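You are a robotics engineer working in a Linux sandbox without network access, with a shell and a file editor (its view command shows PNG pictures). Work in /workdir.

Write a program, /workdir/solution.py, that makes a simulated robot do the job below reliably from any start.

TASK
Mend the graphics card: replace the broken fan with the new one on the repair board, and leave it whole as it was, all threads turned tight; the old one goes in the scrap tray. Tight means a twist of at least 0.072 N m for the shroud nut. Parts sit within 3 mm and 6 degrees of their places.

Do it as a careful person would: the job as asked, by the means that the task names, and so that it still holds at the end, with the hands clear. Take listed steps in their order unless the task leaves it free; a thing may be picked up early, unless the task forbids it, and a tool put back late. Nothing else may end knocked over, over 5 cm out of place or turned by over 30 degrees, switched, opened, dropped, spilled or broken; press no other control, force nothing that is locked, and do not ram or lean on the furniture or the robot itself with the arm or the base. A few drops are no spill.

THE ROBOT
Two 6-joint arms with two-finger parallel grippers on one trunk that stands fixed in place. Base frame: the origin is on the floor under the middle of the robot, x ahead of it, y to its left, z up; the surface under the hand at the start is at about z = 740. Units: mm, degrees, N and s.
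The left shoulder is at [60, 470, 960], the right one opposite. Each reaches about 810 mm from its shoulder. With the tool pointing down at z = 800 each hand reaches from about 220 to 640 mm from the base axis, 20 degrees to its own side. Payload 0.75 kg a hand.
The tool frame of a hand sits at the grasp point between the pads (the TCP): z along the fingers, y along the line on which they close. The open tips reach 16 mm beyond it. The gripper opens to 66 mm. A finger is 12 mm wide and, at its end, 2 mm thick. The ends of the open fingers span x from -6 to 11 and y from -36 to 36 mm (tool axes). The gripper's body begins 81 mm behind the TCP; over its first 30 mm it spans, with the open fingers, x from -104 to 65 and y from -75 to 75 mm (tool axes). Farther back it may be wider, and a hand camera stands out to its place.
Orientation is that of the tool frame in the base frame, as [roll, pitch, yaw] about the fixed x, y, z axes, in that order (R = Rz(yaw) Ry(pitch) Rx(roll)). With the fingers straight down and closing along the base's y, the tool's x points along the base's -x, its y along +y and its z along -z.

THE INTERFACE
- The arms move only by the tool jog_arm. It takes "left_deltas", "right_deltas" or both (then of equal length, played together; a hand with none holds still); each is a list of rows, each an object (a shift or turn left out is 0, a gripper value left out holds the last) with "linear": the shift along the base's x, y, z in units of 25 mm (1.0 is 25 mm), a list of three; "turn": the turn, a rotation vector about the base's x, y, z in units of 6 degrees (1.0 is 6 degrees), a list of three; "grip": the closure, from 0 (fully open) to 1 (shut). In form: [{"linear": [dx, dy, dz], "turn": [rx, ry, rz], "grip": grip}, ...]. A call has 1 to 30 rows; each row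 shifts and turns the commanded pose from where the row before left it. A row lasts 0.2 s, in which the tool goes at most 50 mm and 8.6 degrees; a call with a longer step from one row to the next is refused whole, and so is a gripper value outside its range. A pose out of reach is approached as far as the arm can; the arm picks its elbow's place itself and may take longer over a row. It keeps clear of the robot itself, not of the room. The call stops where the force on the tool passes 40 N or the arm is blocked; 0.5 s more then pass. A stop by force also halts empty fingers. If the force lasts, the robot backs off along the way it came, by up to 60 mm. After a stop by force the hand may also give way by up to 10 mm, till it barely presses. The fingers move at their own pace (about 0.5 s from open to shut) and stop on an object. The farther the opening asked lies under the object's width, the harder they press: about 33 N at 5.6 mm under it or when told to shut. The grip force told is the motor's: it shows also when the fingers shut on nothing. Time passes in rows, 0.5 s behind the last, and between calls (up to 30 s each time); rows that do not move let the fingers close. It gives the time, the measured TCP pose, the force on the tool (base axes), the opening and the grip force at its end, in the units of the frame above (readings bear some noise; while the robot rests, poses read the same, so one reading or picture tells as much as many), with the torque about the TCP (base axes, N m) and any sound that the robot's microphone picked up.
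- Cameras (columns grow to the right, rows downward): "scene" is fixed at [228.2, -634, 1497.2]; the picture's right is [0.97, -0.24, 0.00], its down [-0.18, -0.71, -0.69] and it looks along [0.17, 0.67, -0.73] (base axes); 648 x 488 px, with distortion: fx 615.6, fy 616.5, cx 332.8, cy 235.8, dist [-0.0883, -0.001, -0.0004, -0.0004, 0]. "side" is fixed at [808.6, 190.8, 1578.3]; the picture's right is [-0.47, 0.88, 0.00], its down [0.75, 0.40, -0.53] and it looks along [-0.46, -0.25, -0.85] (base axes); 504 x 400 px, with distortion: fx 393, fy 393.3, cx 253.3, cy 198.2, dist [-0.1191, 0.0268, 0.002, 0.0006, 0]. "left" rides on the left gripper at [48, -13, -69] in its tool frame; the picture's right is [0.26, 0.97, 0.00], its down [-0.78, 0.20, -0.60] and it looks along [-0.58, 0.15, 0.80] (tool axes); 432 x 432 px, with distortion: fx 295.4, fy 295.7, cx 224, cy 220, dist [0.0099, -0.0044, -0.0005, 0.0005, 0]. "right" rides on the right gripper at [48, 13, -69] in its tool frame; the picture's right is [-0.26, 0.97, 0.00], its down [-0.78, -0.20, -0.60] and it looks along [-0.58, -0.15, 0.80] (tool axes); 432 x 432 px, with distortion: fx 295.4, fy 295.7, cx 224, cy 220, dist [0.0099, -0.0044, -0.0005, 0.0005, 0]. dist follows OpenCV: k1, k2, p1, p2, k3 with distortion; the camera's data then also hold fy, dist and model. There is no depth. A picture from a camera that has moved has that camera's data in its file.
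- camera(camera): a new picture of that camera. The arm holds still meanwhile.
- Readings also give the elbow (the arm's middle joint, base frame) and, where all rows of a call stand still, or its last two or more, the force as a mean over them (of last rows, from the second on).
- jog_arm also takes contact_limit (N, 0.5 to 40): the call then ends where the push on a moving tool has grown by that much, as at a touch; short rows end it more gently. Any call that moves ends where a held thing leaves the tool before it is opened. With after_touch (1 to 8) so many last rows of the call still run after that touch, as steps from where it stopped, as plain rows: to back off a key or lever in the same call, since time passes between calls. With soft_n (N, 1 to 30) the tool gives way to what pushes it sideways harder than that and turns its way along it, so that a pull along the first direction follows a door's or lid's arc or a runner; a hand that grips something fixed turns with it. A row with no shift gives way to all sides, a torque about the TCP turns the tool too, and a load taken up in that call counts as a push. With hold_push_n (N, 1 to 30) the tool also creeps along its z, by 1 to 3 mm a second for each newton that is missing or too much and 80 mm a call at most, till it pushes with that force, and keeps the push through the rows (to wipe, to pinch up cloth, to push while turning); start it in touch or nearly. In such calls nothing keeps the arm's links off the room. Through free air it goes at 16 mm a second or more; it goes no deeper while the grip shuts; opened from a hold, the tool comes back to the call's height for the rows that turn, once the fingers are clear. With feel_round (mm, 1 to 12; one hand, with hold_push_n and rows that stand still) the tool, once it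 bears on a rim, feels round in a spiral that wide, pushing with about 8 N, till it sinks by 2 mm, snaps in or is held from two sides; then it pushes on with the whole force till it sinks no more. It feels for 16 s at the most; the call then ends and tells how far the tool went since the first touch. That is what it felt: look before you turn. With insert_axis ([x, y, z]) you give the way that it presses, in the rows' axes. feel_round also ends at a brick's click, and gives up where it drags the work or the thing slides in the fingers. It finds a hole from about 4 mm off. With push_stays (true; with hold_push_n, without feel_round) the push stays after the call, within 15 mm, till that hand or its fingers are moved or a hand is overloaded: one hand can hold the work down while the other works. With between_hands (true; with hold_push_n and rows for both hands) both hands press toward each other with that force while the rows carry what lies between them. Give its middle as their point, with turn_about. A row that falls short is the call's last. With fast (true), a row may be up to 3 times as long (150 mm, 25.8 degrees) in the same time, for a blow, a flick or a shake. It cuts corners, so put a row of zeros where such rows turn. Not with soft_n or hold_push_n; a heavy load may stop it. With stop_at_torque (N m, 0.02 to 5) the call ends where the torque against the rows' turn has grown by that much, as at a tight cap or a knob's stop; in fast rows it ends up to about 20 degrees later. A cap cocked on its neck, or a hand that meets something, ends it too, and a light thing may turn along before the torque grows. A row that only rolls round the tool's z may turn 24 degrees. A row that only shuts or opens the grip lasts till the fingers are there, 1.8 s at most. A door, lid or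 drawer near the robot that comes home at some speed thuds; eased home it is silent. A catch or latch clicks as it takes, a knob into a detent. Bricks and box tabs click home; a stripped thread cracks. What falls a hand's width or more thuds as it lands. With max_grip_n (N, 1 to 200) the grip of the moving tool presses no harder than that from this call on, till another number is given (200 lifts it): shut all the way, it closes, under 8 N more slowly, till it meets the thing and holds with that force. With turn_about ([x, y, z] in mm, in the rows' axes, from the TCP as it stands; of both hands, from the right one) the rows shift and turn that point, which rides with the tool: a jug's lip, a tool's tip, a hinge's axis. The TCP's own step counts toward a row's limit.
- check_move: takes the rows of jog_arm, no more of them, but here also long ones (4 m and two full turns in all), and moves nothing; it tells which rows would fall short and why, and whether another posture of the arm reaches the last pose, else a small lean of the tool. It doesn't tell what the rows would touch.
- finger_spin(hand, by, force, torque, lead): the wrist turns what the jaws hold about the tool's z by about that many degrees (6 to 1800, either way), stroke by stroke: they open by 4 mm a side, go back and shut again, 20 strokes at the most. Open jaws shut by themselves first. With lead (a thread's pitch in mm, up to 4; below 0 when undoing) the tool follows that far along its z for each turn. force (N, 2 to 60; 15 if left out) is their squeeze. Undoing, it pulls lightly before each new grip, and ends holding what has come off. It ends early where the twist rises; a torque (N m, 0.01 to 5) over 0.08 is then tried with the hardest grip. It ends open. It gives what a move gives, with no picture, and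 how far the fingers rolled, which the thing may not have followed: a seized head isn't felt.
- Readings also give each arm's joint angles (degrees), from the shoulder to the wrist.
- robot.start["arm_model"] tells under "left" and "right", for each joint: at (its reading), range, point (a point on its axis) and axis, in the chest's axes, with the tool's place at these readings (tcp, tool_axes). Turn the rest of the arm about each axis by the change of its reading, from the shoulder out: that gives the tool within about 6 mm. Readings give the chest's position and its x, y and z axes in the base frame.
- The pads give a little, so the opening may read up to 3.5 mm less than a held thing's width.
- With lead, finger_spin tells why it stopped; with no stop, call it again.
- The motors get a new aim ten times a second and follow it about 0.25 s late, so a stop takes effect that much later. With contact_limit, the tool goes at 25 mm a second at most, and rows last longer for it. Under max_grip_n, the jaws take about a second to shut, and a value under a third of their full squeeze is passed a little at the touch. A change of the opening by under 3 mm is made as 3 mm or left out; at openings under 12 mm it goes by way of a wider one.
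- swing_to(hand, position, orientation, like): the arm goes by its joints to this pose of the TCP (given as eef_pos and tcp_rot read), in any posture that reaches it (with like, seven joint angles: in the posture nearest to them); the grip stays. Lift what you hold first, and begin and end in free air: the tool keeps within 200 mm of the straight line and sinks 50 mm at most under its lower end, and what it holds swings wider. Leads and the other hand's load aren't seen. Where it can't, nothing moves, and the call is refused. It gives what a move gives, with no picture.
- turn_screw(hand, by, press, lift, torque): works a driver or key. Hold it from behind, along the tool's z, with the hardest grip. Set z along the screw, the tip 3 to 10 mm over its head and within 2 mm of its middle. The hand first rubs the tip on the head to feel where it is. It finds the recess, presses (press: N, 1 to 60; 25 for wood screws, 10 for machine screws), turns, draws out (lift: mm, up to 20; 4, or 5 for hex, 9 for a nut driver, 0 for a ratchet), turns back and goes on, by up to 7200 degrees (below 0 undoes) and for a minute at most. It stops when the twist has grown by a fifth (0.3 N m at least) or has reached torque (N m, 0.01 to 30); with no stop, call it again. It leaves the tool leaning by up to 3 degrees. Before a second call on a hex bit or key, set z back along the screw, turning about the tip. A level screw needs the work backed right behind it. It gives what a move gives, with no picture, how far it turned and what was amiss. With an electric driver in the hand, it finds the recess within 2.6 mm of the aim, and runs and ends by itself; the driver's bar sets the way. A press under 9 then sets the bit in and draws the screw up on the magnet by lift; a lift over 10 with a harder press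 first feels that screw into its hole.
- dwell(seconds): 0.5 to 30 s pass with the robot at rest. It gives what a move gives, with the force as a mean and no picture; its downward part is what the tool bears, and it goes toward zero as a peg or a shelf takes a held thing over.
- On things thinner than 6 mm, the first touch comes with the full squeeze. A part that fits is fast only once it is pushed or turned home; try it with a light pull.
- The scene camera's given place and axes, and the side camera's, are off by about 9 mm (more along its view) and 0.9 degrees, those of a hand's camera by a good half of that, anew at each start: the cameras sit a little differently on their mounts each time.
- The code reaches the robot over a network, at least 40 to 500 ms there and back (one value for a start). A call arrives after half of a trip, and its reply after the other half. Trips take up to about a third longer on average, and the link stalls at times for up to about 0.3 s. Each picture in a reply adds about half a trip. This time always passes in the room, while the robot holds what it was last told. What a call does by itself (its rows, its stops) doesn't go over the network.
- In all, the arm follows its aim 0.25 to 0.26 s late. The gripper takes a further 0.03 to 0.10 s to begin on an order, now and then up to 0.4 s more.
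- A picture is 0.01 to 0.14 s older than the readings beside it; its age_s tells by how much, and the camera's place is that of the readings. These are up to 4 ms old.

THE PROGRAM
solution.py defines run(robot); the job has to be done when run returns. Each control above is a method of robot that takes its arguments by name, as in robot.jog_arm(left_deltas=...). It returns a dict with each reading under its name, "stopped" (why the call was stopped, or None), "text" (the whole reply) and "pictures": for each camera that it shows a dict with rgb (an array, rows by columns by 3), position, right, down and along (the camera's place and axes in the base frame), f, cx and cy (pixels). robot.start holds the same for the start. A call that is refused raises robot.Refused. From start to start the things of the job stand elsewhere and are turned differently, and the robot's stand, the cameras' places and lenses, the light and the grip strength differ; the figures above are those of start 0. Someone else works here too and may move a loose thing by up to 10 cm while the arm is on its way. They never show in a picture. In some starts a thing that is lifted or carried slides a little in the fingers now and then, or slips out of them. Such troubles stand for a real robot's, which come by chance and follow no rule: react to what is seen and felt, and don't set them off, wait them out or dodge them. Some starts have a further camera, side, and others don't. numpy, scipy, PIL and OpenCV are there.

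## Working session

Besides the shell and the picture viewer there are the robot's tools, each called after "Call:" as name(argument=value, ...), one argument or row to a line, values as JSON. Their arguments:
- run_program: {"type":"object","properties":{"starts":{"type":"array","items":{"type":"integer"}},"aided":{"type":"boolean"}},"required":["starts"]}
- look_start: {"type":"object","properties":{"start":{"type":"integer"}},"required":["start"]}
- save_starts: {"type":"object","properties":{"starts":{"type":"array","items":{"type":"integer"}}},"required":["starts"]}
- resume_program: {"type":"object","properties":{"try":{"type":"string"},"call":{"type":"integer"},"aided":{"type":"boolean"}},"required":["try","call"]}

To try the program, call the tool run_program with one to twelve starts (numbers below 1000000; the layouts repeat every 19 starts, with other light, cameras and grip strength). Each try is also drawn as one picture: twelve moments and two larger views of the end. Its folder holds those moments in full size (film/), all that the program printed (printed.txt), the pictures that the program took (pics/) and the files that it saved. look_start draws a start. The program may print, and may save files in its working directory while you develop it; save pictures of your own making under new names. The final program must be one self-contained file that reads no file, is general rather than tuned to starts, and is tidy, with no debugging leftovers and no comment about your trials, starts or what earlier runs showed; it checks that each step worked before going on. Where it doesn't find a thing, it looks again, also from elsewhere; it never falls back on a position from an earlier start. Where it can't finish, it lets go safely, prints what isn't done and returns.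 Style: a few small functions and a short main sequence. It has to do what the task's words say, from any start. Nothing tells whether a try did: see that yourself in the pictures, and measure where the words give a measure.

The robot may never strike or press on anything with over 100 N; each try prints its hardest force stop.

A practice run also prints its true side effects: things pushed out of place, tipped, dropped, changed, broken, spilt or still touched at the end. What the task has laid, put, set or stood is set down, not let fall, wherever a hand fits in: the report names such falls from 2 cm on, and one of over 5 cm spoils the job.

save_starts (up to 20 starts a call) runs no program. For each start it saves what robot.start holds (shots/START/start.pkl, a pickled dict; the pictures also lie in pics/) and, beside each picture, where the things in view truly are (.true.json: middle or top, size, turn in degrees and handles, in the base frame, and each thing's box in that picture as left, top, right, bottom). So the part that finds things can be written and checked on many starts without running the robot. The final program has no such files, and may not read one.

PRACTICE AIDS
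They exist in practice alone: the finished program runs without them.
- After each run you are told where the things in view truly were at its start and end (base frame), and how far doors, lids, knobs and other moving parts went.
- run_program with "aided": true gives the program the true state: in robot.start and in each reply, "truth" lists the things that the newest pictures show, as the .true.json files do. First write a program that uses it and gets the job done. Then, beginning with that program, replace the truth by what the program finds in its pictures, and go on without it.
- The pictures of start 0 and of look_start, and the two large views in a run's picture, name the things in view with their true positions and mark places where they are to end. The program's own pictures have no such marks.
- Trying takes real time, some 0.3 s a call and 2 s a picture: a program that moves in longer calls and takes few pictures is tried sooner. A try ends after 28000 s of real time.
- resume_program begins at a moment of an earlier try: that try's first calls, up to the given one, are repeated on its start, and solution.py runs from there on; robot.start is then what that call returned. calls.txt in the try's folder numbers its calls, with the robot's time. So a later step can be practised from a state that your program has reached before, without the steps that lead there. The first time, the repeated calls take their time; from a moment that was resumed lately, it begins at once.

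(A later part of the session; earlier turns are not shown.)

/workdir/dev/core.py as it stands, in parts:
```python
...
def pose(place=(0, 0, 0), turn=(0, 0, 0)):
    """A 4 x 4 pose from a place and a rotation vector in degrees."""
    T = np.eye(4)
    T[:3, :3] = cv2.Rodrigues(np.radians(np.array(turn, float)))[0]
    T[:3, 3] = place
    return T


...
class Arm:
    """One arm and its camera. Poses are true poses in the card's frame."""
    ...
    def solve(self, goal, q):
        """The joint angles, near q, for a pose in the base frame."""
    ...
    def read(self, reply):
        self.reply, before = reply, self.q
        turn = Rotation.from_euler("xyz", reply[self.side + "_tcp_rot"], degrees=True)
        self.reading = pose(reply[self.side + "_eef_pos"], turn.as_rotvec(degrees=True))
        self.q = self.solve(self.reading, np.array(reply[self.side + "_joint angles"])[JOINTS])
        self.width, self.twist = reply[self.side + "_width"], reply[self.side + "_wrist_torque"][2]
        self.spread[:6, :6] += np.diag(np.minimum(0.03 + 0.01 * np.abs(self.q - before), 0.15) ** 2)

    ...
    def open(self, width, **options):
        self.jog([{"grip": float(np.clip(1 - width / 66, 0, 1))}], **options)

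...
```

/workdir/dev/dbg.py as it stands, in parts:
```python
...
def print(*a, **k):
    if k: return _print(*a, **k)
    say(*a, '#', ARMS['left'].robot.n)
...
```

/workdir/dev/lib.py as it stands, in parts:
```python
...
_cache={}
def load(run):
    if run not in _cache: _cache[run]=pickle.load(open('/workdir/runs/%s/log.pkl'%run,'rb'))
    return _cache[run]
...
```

```bash
cd /workdir; cat > dev/t36.py <<'E'
# extract per-call joint commands and results
exec(open('/workdir/dev/lib.py').read())
import glob
OUT={}
for d in sorted(glob.glob('/workdir/runs/033_start*')):
    run=d.split('/')[-1]
    LOG,STATE=pickle.load(open(d+'/log.pkl','rb'))
    class R: start=LOG[0][2]
    arms={s:Arm(R,s) for s in ('left','right')}; rec={s:[] for s in arms}; known={s:True for s in arms}
    for n,(name,k,r) in enumerate(LOG):
        if name not in('jog_arm','swing_to'): continue
        side='left' if 'left_deltas' in k or k.get('hand')=='left' else 'right'; A=arms[side]
        q0=A.q.copy(); A.read(r)
        if name=='swing_to':
            A.command=pose(k['position'],Rotation.from_euler('xyz',k['orientation'],degrees=True).as_rotvec(degrees=True)); known[side]=True; rows=[]
        else:
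            rows=k[side+'_deltas']
            for x in rows:
                T=pose(turn=np.array(x.get('turn',[0,0,0]))*6); A.command[:3,:3]=T[:3,:3]@A.command[:3,:3]; A.command[:3,3]+=np.array(x.get('linear',[0,0,0]))*25
        if r['stopped'] or 'out of reach' in r['text']: known[side]=False
        kind='swing' if name=='swing_to' else 'grip' if 'grip' in rows[0] else 'roll' if 'linear' not in rows[0] else 'move'
        rec[side].append(dict(n=n,kind=kind,known=known[side],q0=q0,q=A.q.copy(),qc=A.solve(A.command,A.q),w=A.width,rows=len(rows),F=r[side+'_ft_force'],p=A.reading[:3,3].copy(),t=r['time']))
    OUT[run]=rec; _cache.clear()
pickle.dump(OUT,open('/workdir/dev/lags.pkl','wb'))
E
time python3 dev/t36.py; cat > dev/t37.py <<'E'
import pickle,sys,numpy as np
np.set_printoptions(precision=2,suppress=True,linewidth=220,formatter={'float':lambda v:'%5.2f'%v})
D=pickle.load(open('/workdir/dev/lags.pkl','rb'))
run,side,a,b=sys.argv[1],sys.argv[2],int(sys.argv[3]),int(sys.argv[4]); prev=None
for x in D[run][side]:
    if a<=x['n']<=b: print(x['n'],x['kind'][0],'%2d'%x['rows'],'dc',(x['qc']-prev['qc']).clip(-9,9),'dq',(x['q']-x['q0']).clip(-9,9),'lag',x['qc']-x['q'],'' if x['known'] else '?')
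    prev=x
E
python3 dev/t37.py 033_start114 left 350 440
```

```text
352 g  1 dc [-0.00  0.00 -0.00  0.00  0.00 -0.00] dq [ 0.02 -0.09  0.12  0.03  0.27 -0.39] lag [ 0.05 -1.53  0.06  0.12 -0.32 -0.06] 
353 m  8 dc [ 9.00  9.00 -9.00 -0.49 -3.24  9.00] dq [ 9.00  9.00 -9.00 -0.38 -4.03  9.00] lag [-0.21  0.02 -1.72  0.01  0.46  0.03] 
354 m  2 dc [-0.55  0.20 -0.63 -0.09  0.37 -0.09] dq [-0.71  0.40 -1.05 -0.06  0.58 -0.12] lag [-0.05 -0.18 -1.30 -0.02  0.26  0.05] 
356 m  7 dc [ 0.26  4.64  3.55 -0.00 -7.50  0.23] dq [ 0.10  4.58  2.61 -0.30 -7.03  0.62] lag [ 0.12 -0.13 -0.37  0.28 -0.21 -0.34] 
357 m  2 dc [ 0.12 -1.04 -0.85  0.27 -0.21 -0.53] dq [ 0.06  0.17 -0.21  0.23 -0.33 -0.23] lag [ 0.18 -1.34 -1.01  0.32 -0.09 -0.63] 
359 m  6 dc [ 0.04  3.57  1.14  0.06 -2.90 -0.12] dq [ 0.05  2.64  0.13  0.11 -2.50 -0.40] lag [ 0.17 -0.40  0.00  0.27 -0.49 -0.35] 
361 g  1 dc [-0.00 -0.00  0.00  0.00 -0.00 -0.00] dq [-0.00 -0.00  0.09  0.33 -0.24 -0.35] lag [ 0.17 -0.40 -0.09 -0.06 -0.25  0.00] 
363 m  4 dc [-0.12 -2.23 -1.22  0.22  1.13 -0.29] dq [ 0.04 -0.47 -0.49  0.10  0.74 -0.13] lag [ 0.01 -2.16 -0.82  0.07  0.13 -0.16] 
364 m  6 dc [-0.31 -2.00 -1.76  0.91  4.30 -0.75] dq [-0.14 -2.21 -1.22  0.54  3.98 -0.59] lag [-0.17 -1.95 -1.35  0.43  0.45 -0.32] 
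366 m  2 dc [ 1.82  4.59 -7.32 -0.92  4.97  2.18] dq [ 1.55  2.82 -7.29 -0.41  5.09  1.87] lag [ 0.10 -0.18 -1.39 -0.08  0.33 -0.01] 
367 m  2 dc [ 0.54  0.31 -3.43 -0.06  3.18  0.59] dq [ 0.30  0.27 -3.44  0.03  3.19  0.39] lag [ 0.34 -0.15 -1.37 -0.17  0.32  0.19] 
368 m  2 dc [ 0.38  0.24 -1.91 -0.07  1.73  0.39] dq [ 0.39  0.31 -1.97 -0.06  1.74  0.25] lag [ 0.34 -0.22 -1.31 -0.19  0.31  0.33] 
369 m  3 dc [ 1.73  5.70 -9.00  0.02  5.35  1.75] dq [ 1.88  5.51 -9.00  0.03  5.08  1.91] lag [ 0.18 -0.03 -1.81 -0.20  0.58  0.17] 
371 m  3 dc [-1.11 -2.56  4.53  1.81 -4.80 -1.44] dq [-0.92 -0.36  2.90  1.36 -3.93 -1.20] lag [-0.02 -2.23 -0.19  0.26 -0.29 -0.06] 
372 m  2 dc [ 0.33 -0.20  0.05 -0.34 -0.07  0.29] dq [ 0.08 -0.11  0.35 -0.15 -0.23  0.12] lag [ 0.23 -2.32 -0.49  0.06 -0.13  0.11] 
373 m  2 dc [-0.21 -0.15 -1.23  0.32  0.35 -0.12] dq [ 0.02 -0.14 -1.02  0.25  0.58  0.07] lag [-0.00 -2.33 -0.70  0.13 -0.37 -0.07] 
374 m  2 dc [-0.09 -0.08  1.32 -0.42 -0.33 -0.07] dq [-0.04 -0.22  0.59 -0.29 -0.35 -0.07] lag [-0.05 -2.19  0.03 -0.01 -0.35 -0.07] 
376 m  3 dc [ 0.29  2.15  0.06  0.22 -0.34  0.03] dq [ 0.03  0.39  0.43 -0.04 -0.33  0.03] lag [ 0.21 -0.44 -0.35  0.26 -0.36 -0.07] 
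377 m  3 dc [-0.09 -1.91 -1.05  0.09 -0.05 -0.03] dq [-0.01 -0.53 -0.33  0.26 -0.78  0.07] lag [ 0.13 -1.82 -1.06  0.09  0.37 -0.17] 
378 m  4 dc [ 0.03  1.95  0.95 -0.35  0.66 -0.07] dq [ 0.02  0.26  1.01 -0.39  0.52 -0.12] lag [ 0.14 -0.13 -1.12  0.13  0.51 -0.11] 
379 m  4 dc [-0.07  0.07 -1.13  0.44  0.06  0.12] dq [ 0.03  0.45 -1.46  0.27  0.72  0.06] lag [ 0.03 -0.50 -0.79  0.30 -0.15 -0.05] 
380 m  2 dc [-0.11 -1.86  0.81 -0.30 -0.52 -0.06] dq [-0.02 -0.01  0.10  0.06 -0.31 -0.13] lag [-0.07 -2.36 -0.07 -0.05 -0.37  0.01] 
381 m  8 dc [ 0.07  2.42  0.77 -0.06 -1.47  0.07] dq [ 0.08 -0.03  1.29 -0.05 -1.97  0.02] lag [-0.08  0.09 -0.59 -0.06  0.13  0.06] 
383 m  3 dc [-1.54 -8.62  9.00  5.51 -9.00 -3.78] dq [-1.45 -6.25  9.00  4.72 -9.00 -3.03] lag [-0.16 -2.28  0.06  0.72 -0.56 -0.69] 
385 m  3 dc [-0.20  0.78  0.45  0.49 -0.69 -0.50] dq [-0.17  0.04  0.43  0.76 -0.52 -0.62] lag [-0.19 -1.53  0.08  0.45 -0.73 -0.57] 
386 m  2 dc [-0.04 -0.47  0.10 -0.37 -0.17 -0.09] dq [-0.02 -0.04  0.78 -0.11 -1.01 -0.12] lag [-0.21 -1.97 -0.60  0.19  0.11 -0.53] 
387 m  3 dc [-0.03  0.47 -0.93  0.22  0.63 -0.01] dq [-0.06 -0.08 -0.35  0.08  0.52 -0.17] lag [-0.17 -1.42 -1.18  0.32  0.23 -0.37] 
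388 m  8 dc [ 0.18  1.93  1.04  0.06 -1.58 -0.17] dq [ 0.00  0.56  0.14  0.11 -0.63 -0.10] lag [ 0.01 -0.05 -0.29  0.27 -0.72 -0.45] 
390 m  3 dc [-0.54 -2.43 -1.95  0.00  1.96 -0.19] dq [-0.25 -0.17 -1.57  0.08  1.28 -0.33] lag [-0.28 -2.31 -0.66  0.20 -0.04 -0.31] 
391 m  2 dc [-0.05  0.14  0.81 -0.16 -0.40  0.34] dq [-0.12 -0.07 -0.03  0.08  0.04 -0.05] lag [-0.21 -2.09  0.19 -0.04 -0.48  0.08] 
392 m  2 dc [ 0.26  0.81  0.21 -0.04 -0.11  0.01] dq [ 0.03  0.04  0.67 -0.23 -0.51  0.16] lag [ 0.02 -1.33 -0.27  0.15 -0.08 -0.08] 
394 m  2 dc [ 0.37  1.43 -1.53 -0.59  1.02  0.46] dq [ 0.29  0.33 -0.69 -0.53  0.75  0.52] lag [ 0.10 -0.24 -1.12  0.09  0.19 -0.13] 
395 m  2 dc [-0.39  0.10 -0.14  0.15  0.06 -0.21] dq [ 0.01  0.19 -0.32 -0.01  0.27  0.01] lag [-0.29 -0.33 -0.94  0.25 -0.02 -0.35] 
396 m  2 dc [-0.03 -0.68  0.50  0.01 -0.36 -0.01] dq [-0.18  0.02 -0.11  0.19 -0.17 -0.34] lag [-0.14 -1.03 -0.33  0.07 -0.21 -0.02] 
397 m  2 dc [ 0.40 -0.27  0.25 -0.17  0.19  0.20] dq [ 0.07 -0.03  0.03 -0.11  0.48  0.20] lag [ 0.20 -1.27 -0.11  0.00 -0.50 -0.02] 
398 m  2 dc [ 0.02  0.31  0.05 -0.05 -0.18 -0.02] dq [-0.01 -0.03  0.00 -0.08 -0.33  0.03] lag [ 0.23 -0.93 -0.05  0.03 -0.36 -0.07] 
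399 m  9 dc [ 0.03  1.51  0.48  0.35 -1.35 -0.34] dq [ 0.02  0.50  0.52  0.18 -1.17 -0.02] lag [ 0.24  0.08 -0.09  0.20 -0.54 -0.39] 
401 m  3 dc [ 0.19 -4.30  2.28  0.37 -0.75  0.14] dq [ 0.35 -2.03  2.22  0.13 -0.62  0.19] lag [ 0.07 -2.19 -0.03  0.43 -0.67 -0.44] 
402 m  2 dc [-0.40  1.35  0.04 -0.28 -0.18 -0.14] dq [-0.20 -0.28  0.67  0.11 -0.59 -0.17] lag [-0.13 -0.56 -0.66  0.04 -0.26 -0.41] 
403 m  2 dc [ 0.36  0.54 -0.95 -0.15  0.46  0.10] dq [ 0.00 -0.00 -0.13 -0.05  0.08 -0.16] lag [ 0.23 -0.01 -1.47 -0.05  0.12 -0.15] 
405 m  3 dc [ 0.09  0.02  1.19 -0.08 -1.17  0.12] dq [ 0.06  0.32  0.09 -0.07 -0.63  0.06] lag [ 0.27 -0.30 -0.38 -0.06 -0.42 -0.09] 
406 m  2 dc [ 0.04 -1.98  0.03  0.07 -0.00 -0.07] dq [ 0.14  0.05 -0.17 -0.27  0.03  0.26] lag [ 0.17 -2.33 -0.18  0.27 -0.46 -0.42] 
407 m  8 dc [-0.38  2.77  0.52  0.44 -1.33 -0.36] dq [-0.03  0.51  0.19  0.21 -0.83 -0.27] lag [-0.18 -0.07  0.15  0.50 -0.96 -0.51] 
409 m  3 dc [-0.15 -2.29 -2.75 -1.07  2.70  0.60] dq [-0.26 -0.38 -1.32 -0.33  1.57 -0.09] lag [-0.07 -1.99 -1.28 -0.25  0.17  0.18] 
411 m  4 dc [ 0.53  2.16  0.76 -0.52 -0.69  0.35] dq [ 0.25  0.31 -0.00 -0.89 -0.39  0.52] lag [ 0.21 -0.14 -0.52  0.12 -0.13  0.01] 
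412 m  2 dc [-0.21 -0.02  0.06  0.50  0.50 -0.17] dq [-0.03 -0.03  0.11  0.33  0.06 -0.18] lag [ 0.02 -0.14 -0.56  0.29  0.30  0.02] 
413 m  9 dc [ 0.11  0.94  0.58 -0.25 -1.65 -0.09] dq [-0.00  0.66  0.10 -0.14 -0.34 -0.00] lag [ 0.14  0.14 -0.09  0.18 -1.00 -0.07] 
415 m  3 dc [ 0.22 -4.04  1.71  0.76 -0.21 -0.13] dq [ 0.18 -1.51  1.24  0.44 -0.59  0.04] lag [ 0.17 -2.40  0.38  0.49 -0.62 -0.24] 
416 m  2 dc [-0.34 -0.14  0.33  0.07 -0.18 -0.04] dq [-0.02 -0.21  0.44  0.33 -0.09 -0.19] lag [-0.15 -2.32  0.27  0.22 -0.71 -0.10] 
418 m  3 dc [ 0.55  2.33 -1.40 -1.23  0.47  0.77] dq [ 0.20  0.16  0.07 -0.99 -0.10  0.62] lag [ 0.20 -0.15 -1.21 -0.01 -0.14  0.05] 
419 m  2 dc [-0.10  0.06 -0.10  0.22  0.25 -0.11] dq [-0.01  0.30 -0.55 -0.01  0.26  0.01] lag [ 0.10 -0.38 -0.76  0.21 -0.15 -0.06] 
420 m  2 dc [ 0.02 -2.08  1.25  0.01 -0.55 -0.01] dq [-0.00 -0.02 -0.01 -0.00  0.03  0.00] lag [ 0.12 -2.45  0.50  0.23 -0.72 -0.08] 
421 m  2 dc [ 0.00 -0.07  0.16  0.00 -0.08 -0.00] dq [ 0.00  0.00  0.00  0.00  0.00  0.00] lag [ 0.12 -2.52  0.66  0.23 -0.80 -0.08] 
422 m  2 dc [-0.00 -0.07  0.13  0.00 -0.06 -0.00] dq [ 0.00 -0.10  0.23  0.00  0.01 -0.01] lag [ 0.12 -2.50  0.55  0.22 -0.87 -0.07] 
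423 m  8 dc [-0.01  2.96  0.44  0.17 -1.36 -0.26] dq [-0.03  0.31  0.72  0.08 -1.24  0.09] lag [ 0.14  0.15  0.28  0.31 -0.99 -0.42] 
425 m  3 dc [-0.62 -2.40 -2.48  0.13  2.18 -0.31] dq [-0.34 -0.38 -1.32  0.14  1.38 -0.59] lag [-0.14 -1.87 -0.88  0.31 -0.19 -0.14] 
427 m  4 dc [ 0.52  2.14 -0.38 -0.80  0.25  0.65] dq [ 0.25  0.51 -0.14 -0.69 -0.10  0.62] lag [ 0.13 -0.24 -1.12  0.21  0.17 -0.11] 
428 m  8 dc [-0.34  0.96  1.04  0.46 -1.67 -0.45] dq [-0.06  0.49  0.23  0.21 -0.71 -0.28] lag [-0.16  0.23 -0.31  0.46 -0.79 -0.28] 
430 m  3 dc [ 0.47 -3.93  1.40  0.24  1.10  0.39] dq [-0.02 -1.58  1.42  0.45  0.28 -0.02] lag [ 0.33 -2.12 -0.33  0.25  0.03  0.13] 
431 m  2 dc [ 0.08  2.20 -1.33 -0.32  0.04  0.01] dq [ 0.22  0.36 -0.54 -0.29 -0.04  0.37] lag [ 0.19 -0.29 -1.12  0.22  0.11 -0.23] 
433 m  2 dc [-0.17  0.36 -0.38 -0.20  0.30  0.01] dq [ 0.02  0.30 -0.42  0.07  0.19 -0.01] lag [-0.01 -0.22 -1.08 -0.05  0.22 -0.21] 
434 m  2 dc [-0.09 -0.53  0.46 -0.09  0.07  0.01] dq [-0.03  0.10 -0.25  0.00  0.43 -0.04] lag [-0.07 -0.86 -0.37 -0.15 -0.13 -0.17] 
435 m  2 dc [ 0.13 -1.30  0.59 -0.09 -0.56  0.02] dq [ 0.03 -0.03  0.06 -0.17 -0.18  0.11] lag [ 0.04 -2.13  0.16 -0.07 -0.52 -0.25] 
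436 m  2 dc [-0.13  0.33  0.08  0.11  0.11 -0.07] dq [ 0.02 -0.03  0.72  0.02 -0.55 -0.03] lag [-0.11 -1.77 -0.48  0.02  0.14 -0.29] 
437 m  3 dc [-0.06  0.46 -1.22 -0.03  0.34  0.02] dq [-0.04 -0.03 -1.13 -0.01  0.88 -0.07] lag [-0.13 -1.28 -0.58  0.01 -0.41 -0.20] 
438 m  3 dc [ 0.24 -1.40 -1.14 -0.02  1.72  0.24] dq [-0.03 -0.30 -1.22  0.06  1.60 -0.08] lag [ 0.15 -2.38 -0.50 -0.07 -0.29  0.12] 
440 m  3 dc [-2.14 -4.52  9.00  0.58 -4.29 -2.54] dq [-1.98 -4.81  9.00  0.36 -4.17 -2.15] lag [-0.01 -2.09 -0.02  0.15 -0.41 -0.27] 
real	0m8.856s
user	0m8.609s
sys	0m0.428s
```

```bash
cd /workdir; cat > dev/t38.py <<'E'
exec(open('/workdir/dev/lib.py').read())
import glob
np.set_printoptions(precision=1)
for d in sorted(glob.glob('/workdir/runs/033_start*')):
    run=d.split('/')[-1]; LOG,STATE=pickle.load(open(d+'/log.pkl','rb')); S={s['n']:s for s in STATE}
    seq=[]; 
    for n,(name,k,r) in enumerate(LOG):
        if name=='jog_arm': last=r
        if name!='camera' or n not in S: continue
        s=S[n]
        if not (s['load'] and 'nut' in s['load']):
            if len(seq)>4: print(run[9:],first,'g%.0f'%g,'grasp z %.1f'%gz,' '.join(seq[:16]))
            seq=[]; continue
        side=s['side']; p=np.array(last[side+'_eef_pos'])
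        nuts=[t for t in r['truth'] if t['name']=='shroud nut' and 'centre' in t]
        if not nuts: continue
        t=min(nuts,key=lambda t:norm(np.array(t['centre'])-p))
        if not seq: first=n; g=last[side+'_grasp_force']; gz=s['grasp'][2,3]
        seq.append('%.0f/%.1f'%(p[2]-t['centre'][2],last[side+'_width']))
E
python3 dev/t38.py
```

```text
100 350 g18 grasp z 19.6 10/14.6 10/14.6 10/14.6 10/14.6 6/13.0 5/12.4 5/12.4 5/12.4 4/12.4
100 411 g18 grasp z 20.8 11/14.6 9/14.6 11/14.6 12/14.6 12/14.6 11/14.6 11/14.6
100 526 g17 grasp z 20.3 9/14.6 10/14.6 10/14.6 10/14.6 10/14.6 9/14.6 10/14.6
102 387 g19 grasp z 21.2 11/14.5 11/14.5 12/14.5 13/14.5 11/14.5 12/14.5 13/14.5
102 519 g17 grasp z 24.2 20/14.8 17/14.8 20/14.5 19/14.5 18/14.8 18/14.5 18/15.4
110 360 g22 grasp z 19.2 9/14.5 9/14.5 9/14.5 9/14.5 6/13.2 6/13.0 6/13.0 6/12.8 5/12.8 5/12.8 5/12.8
110 499 g22 grasp z 23.1 9/14.5 9/14.5 9/14.5 8/14.5 9/14.5 9/14.5 9/14.5 9/14.5 8/14.5 8/14.5 8/14.5 9/14.5 9/14.5 8/14.5 8/14.5 8/14.5
112 383 g18 grasp z 20.3 8/14.8 8/14.8 8/14.8 8/14.8 8/14.8 7/14.8 7/14.8
112 506 g17 grasp z 20.4 10/14.8 10/14.8 11/14.8 11/14.8 11/14.8 11/14.8 11/14.8 11/14.8 10/14.8 10/14.8 10/14.8
113 387 g18 grasp z 18.5 7/14.5 7/14.5 7/14.5 7/14.5 7/14.5 7/14.5 7/14.5
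113 494 g17 grasp z 22.5 11/14.5 11/14.5 11/14.5 11/14.5 10/14.5 11/14.5 11/14.5
114 362 g18 grasp z 19.9 7/14.6 7/14.6 7/14.6 7/14.6 3/13.2 4/13.0 3/13.0 3/13.0 3/13.0 3/12.9 3/12.9 3/12.9 3/12.9 3/12.9 3/12.9 2/12.7
114 470 g18 grasp z 21.5 8/14.6 8/14.6 8/14.6 8/14.6 8/14.6 8/14.6 8/14.6 8/14.6 8/14.6 8/14.6 8/14.6 8/14.6 8/14.6 8/14.6 8/14.6 7/14.6
114 571 g18 grasp z 21.4 8/14.6 8/14.6 7/14.6 8/14.6 7/14.6 8/14.6 7/14.4 7/14.6 4/13.2 4/13.2 5/13.2 4/13.2 4/13.2 4/13.2 4/13.2 4/13.2
114 673 g18 grasp z 21.6 9/14.6 8/14.6 8/14.6 8/14.6 8/14.6 8/14.6 8/14.6 8/14.6 9/14.6
114 726 g18 grasp z 20.1 8/14.6 6/14.6 8/14.6 8/14.6 7/14.6 7/14.6 7/14.6 6/14.6 5/13.9 5/13.9 5/13.2 4/13.2 4/13.2 4/13.2 5/13.2 5/13.2
114 825 g18 grasp z 20.3 8/14.6 8/14.6 7/14.6 7/14.6 8/14.6 7/14.6 7/14.6
114 943 g18 grasp z 20.1 8/14.6 7/14.6 8/14.6 8/14.6 8/14.6 7/14.6 7/14.6
115 422 g17 grasp z 20.4 9/14.7 9/14.7 10/14.7 10/14.7 10/14.7 9/14.7 9/14.7
115 540 g19 grasp z 18.9 9/14.4 9/14.4 9/14.4 9/14.4 10/14.7 11/14.7 11/14.7 12/14.4 11/14.7 11/14.7 12/14.7 12/14.7 11/14.4 11/14.4 10/14.4 10/14.4
116 374 g20 grasp z 20.3 10/14.5 11/14.5 10/14.5 10/14.5 10/14.5 10/14.5 10/14.5
116 500 g17 grasp z 19.6 8/14.6 7/14.6 9/14.6 9/14.6 6/12.8 6/12.8 5/12.4 4/12.2 4/12.1 3/12.1 3/12.1 2/11.9 3/11.9 2/11.9 2/11.9 2/11.9
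116 607 g18 grasp z 20.6 10/14.6 9/14.6 10/14.6 10/14.6 9/14.6 9/14.5 9/14.6 8/14.6 8/14.6 7/13.1 7/13.1
117 480 g17 grasp z 23.1 10/14.6 10/14.6 10/14.6 10/14.6 10/14.6 10/14.6 9/14.6
117 528 g18 grasp z 20.4 8/14.6 8/14.6 7/14.6 7/14.6 7/14.6 8/14.6 7/14.6
117 579 g20 grasp z 22.0 9/14.6 9/14.6 9/14.6 9/14.6 9/14.6 9/14.6 8/14.6 6/14.6 8/14.6 8/14.6 8/14.6
117 723 g18 grasp z 19.0 7/14.6 7/14.6 7/14.6 7/14.6 6/13.3 6/13.3 6/13.4
118 426 g18 grasp z 20.6 10/14.6 10/14.6 10/14.6 11/14.6 11/14.6 10/14.6 11/14.6
118 539 g18 grasp z 22.7 14/14.8 13/14.8 15/14.8 14/14.8 13/14.8 14/14.8 14/14.8
4 385 g19 grasp z 20.9 11/14.5 11/14.5 11/14.5 12/14.5 11/14.5 11/14.5 11/14.5
4 497 g16 grasp z 22.8 14/14.5 14/14.5 15/14.5 16/14.5 14/14.5 14/14.5 14/14.5
```

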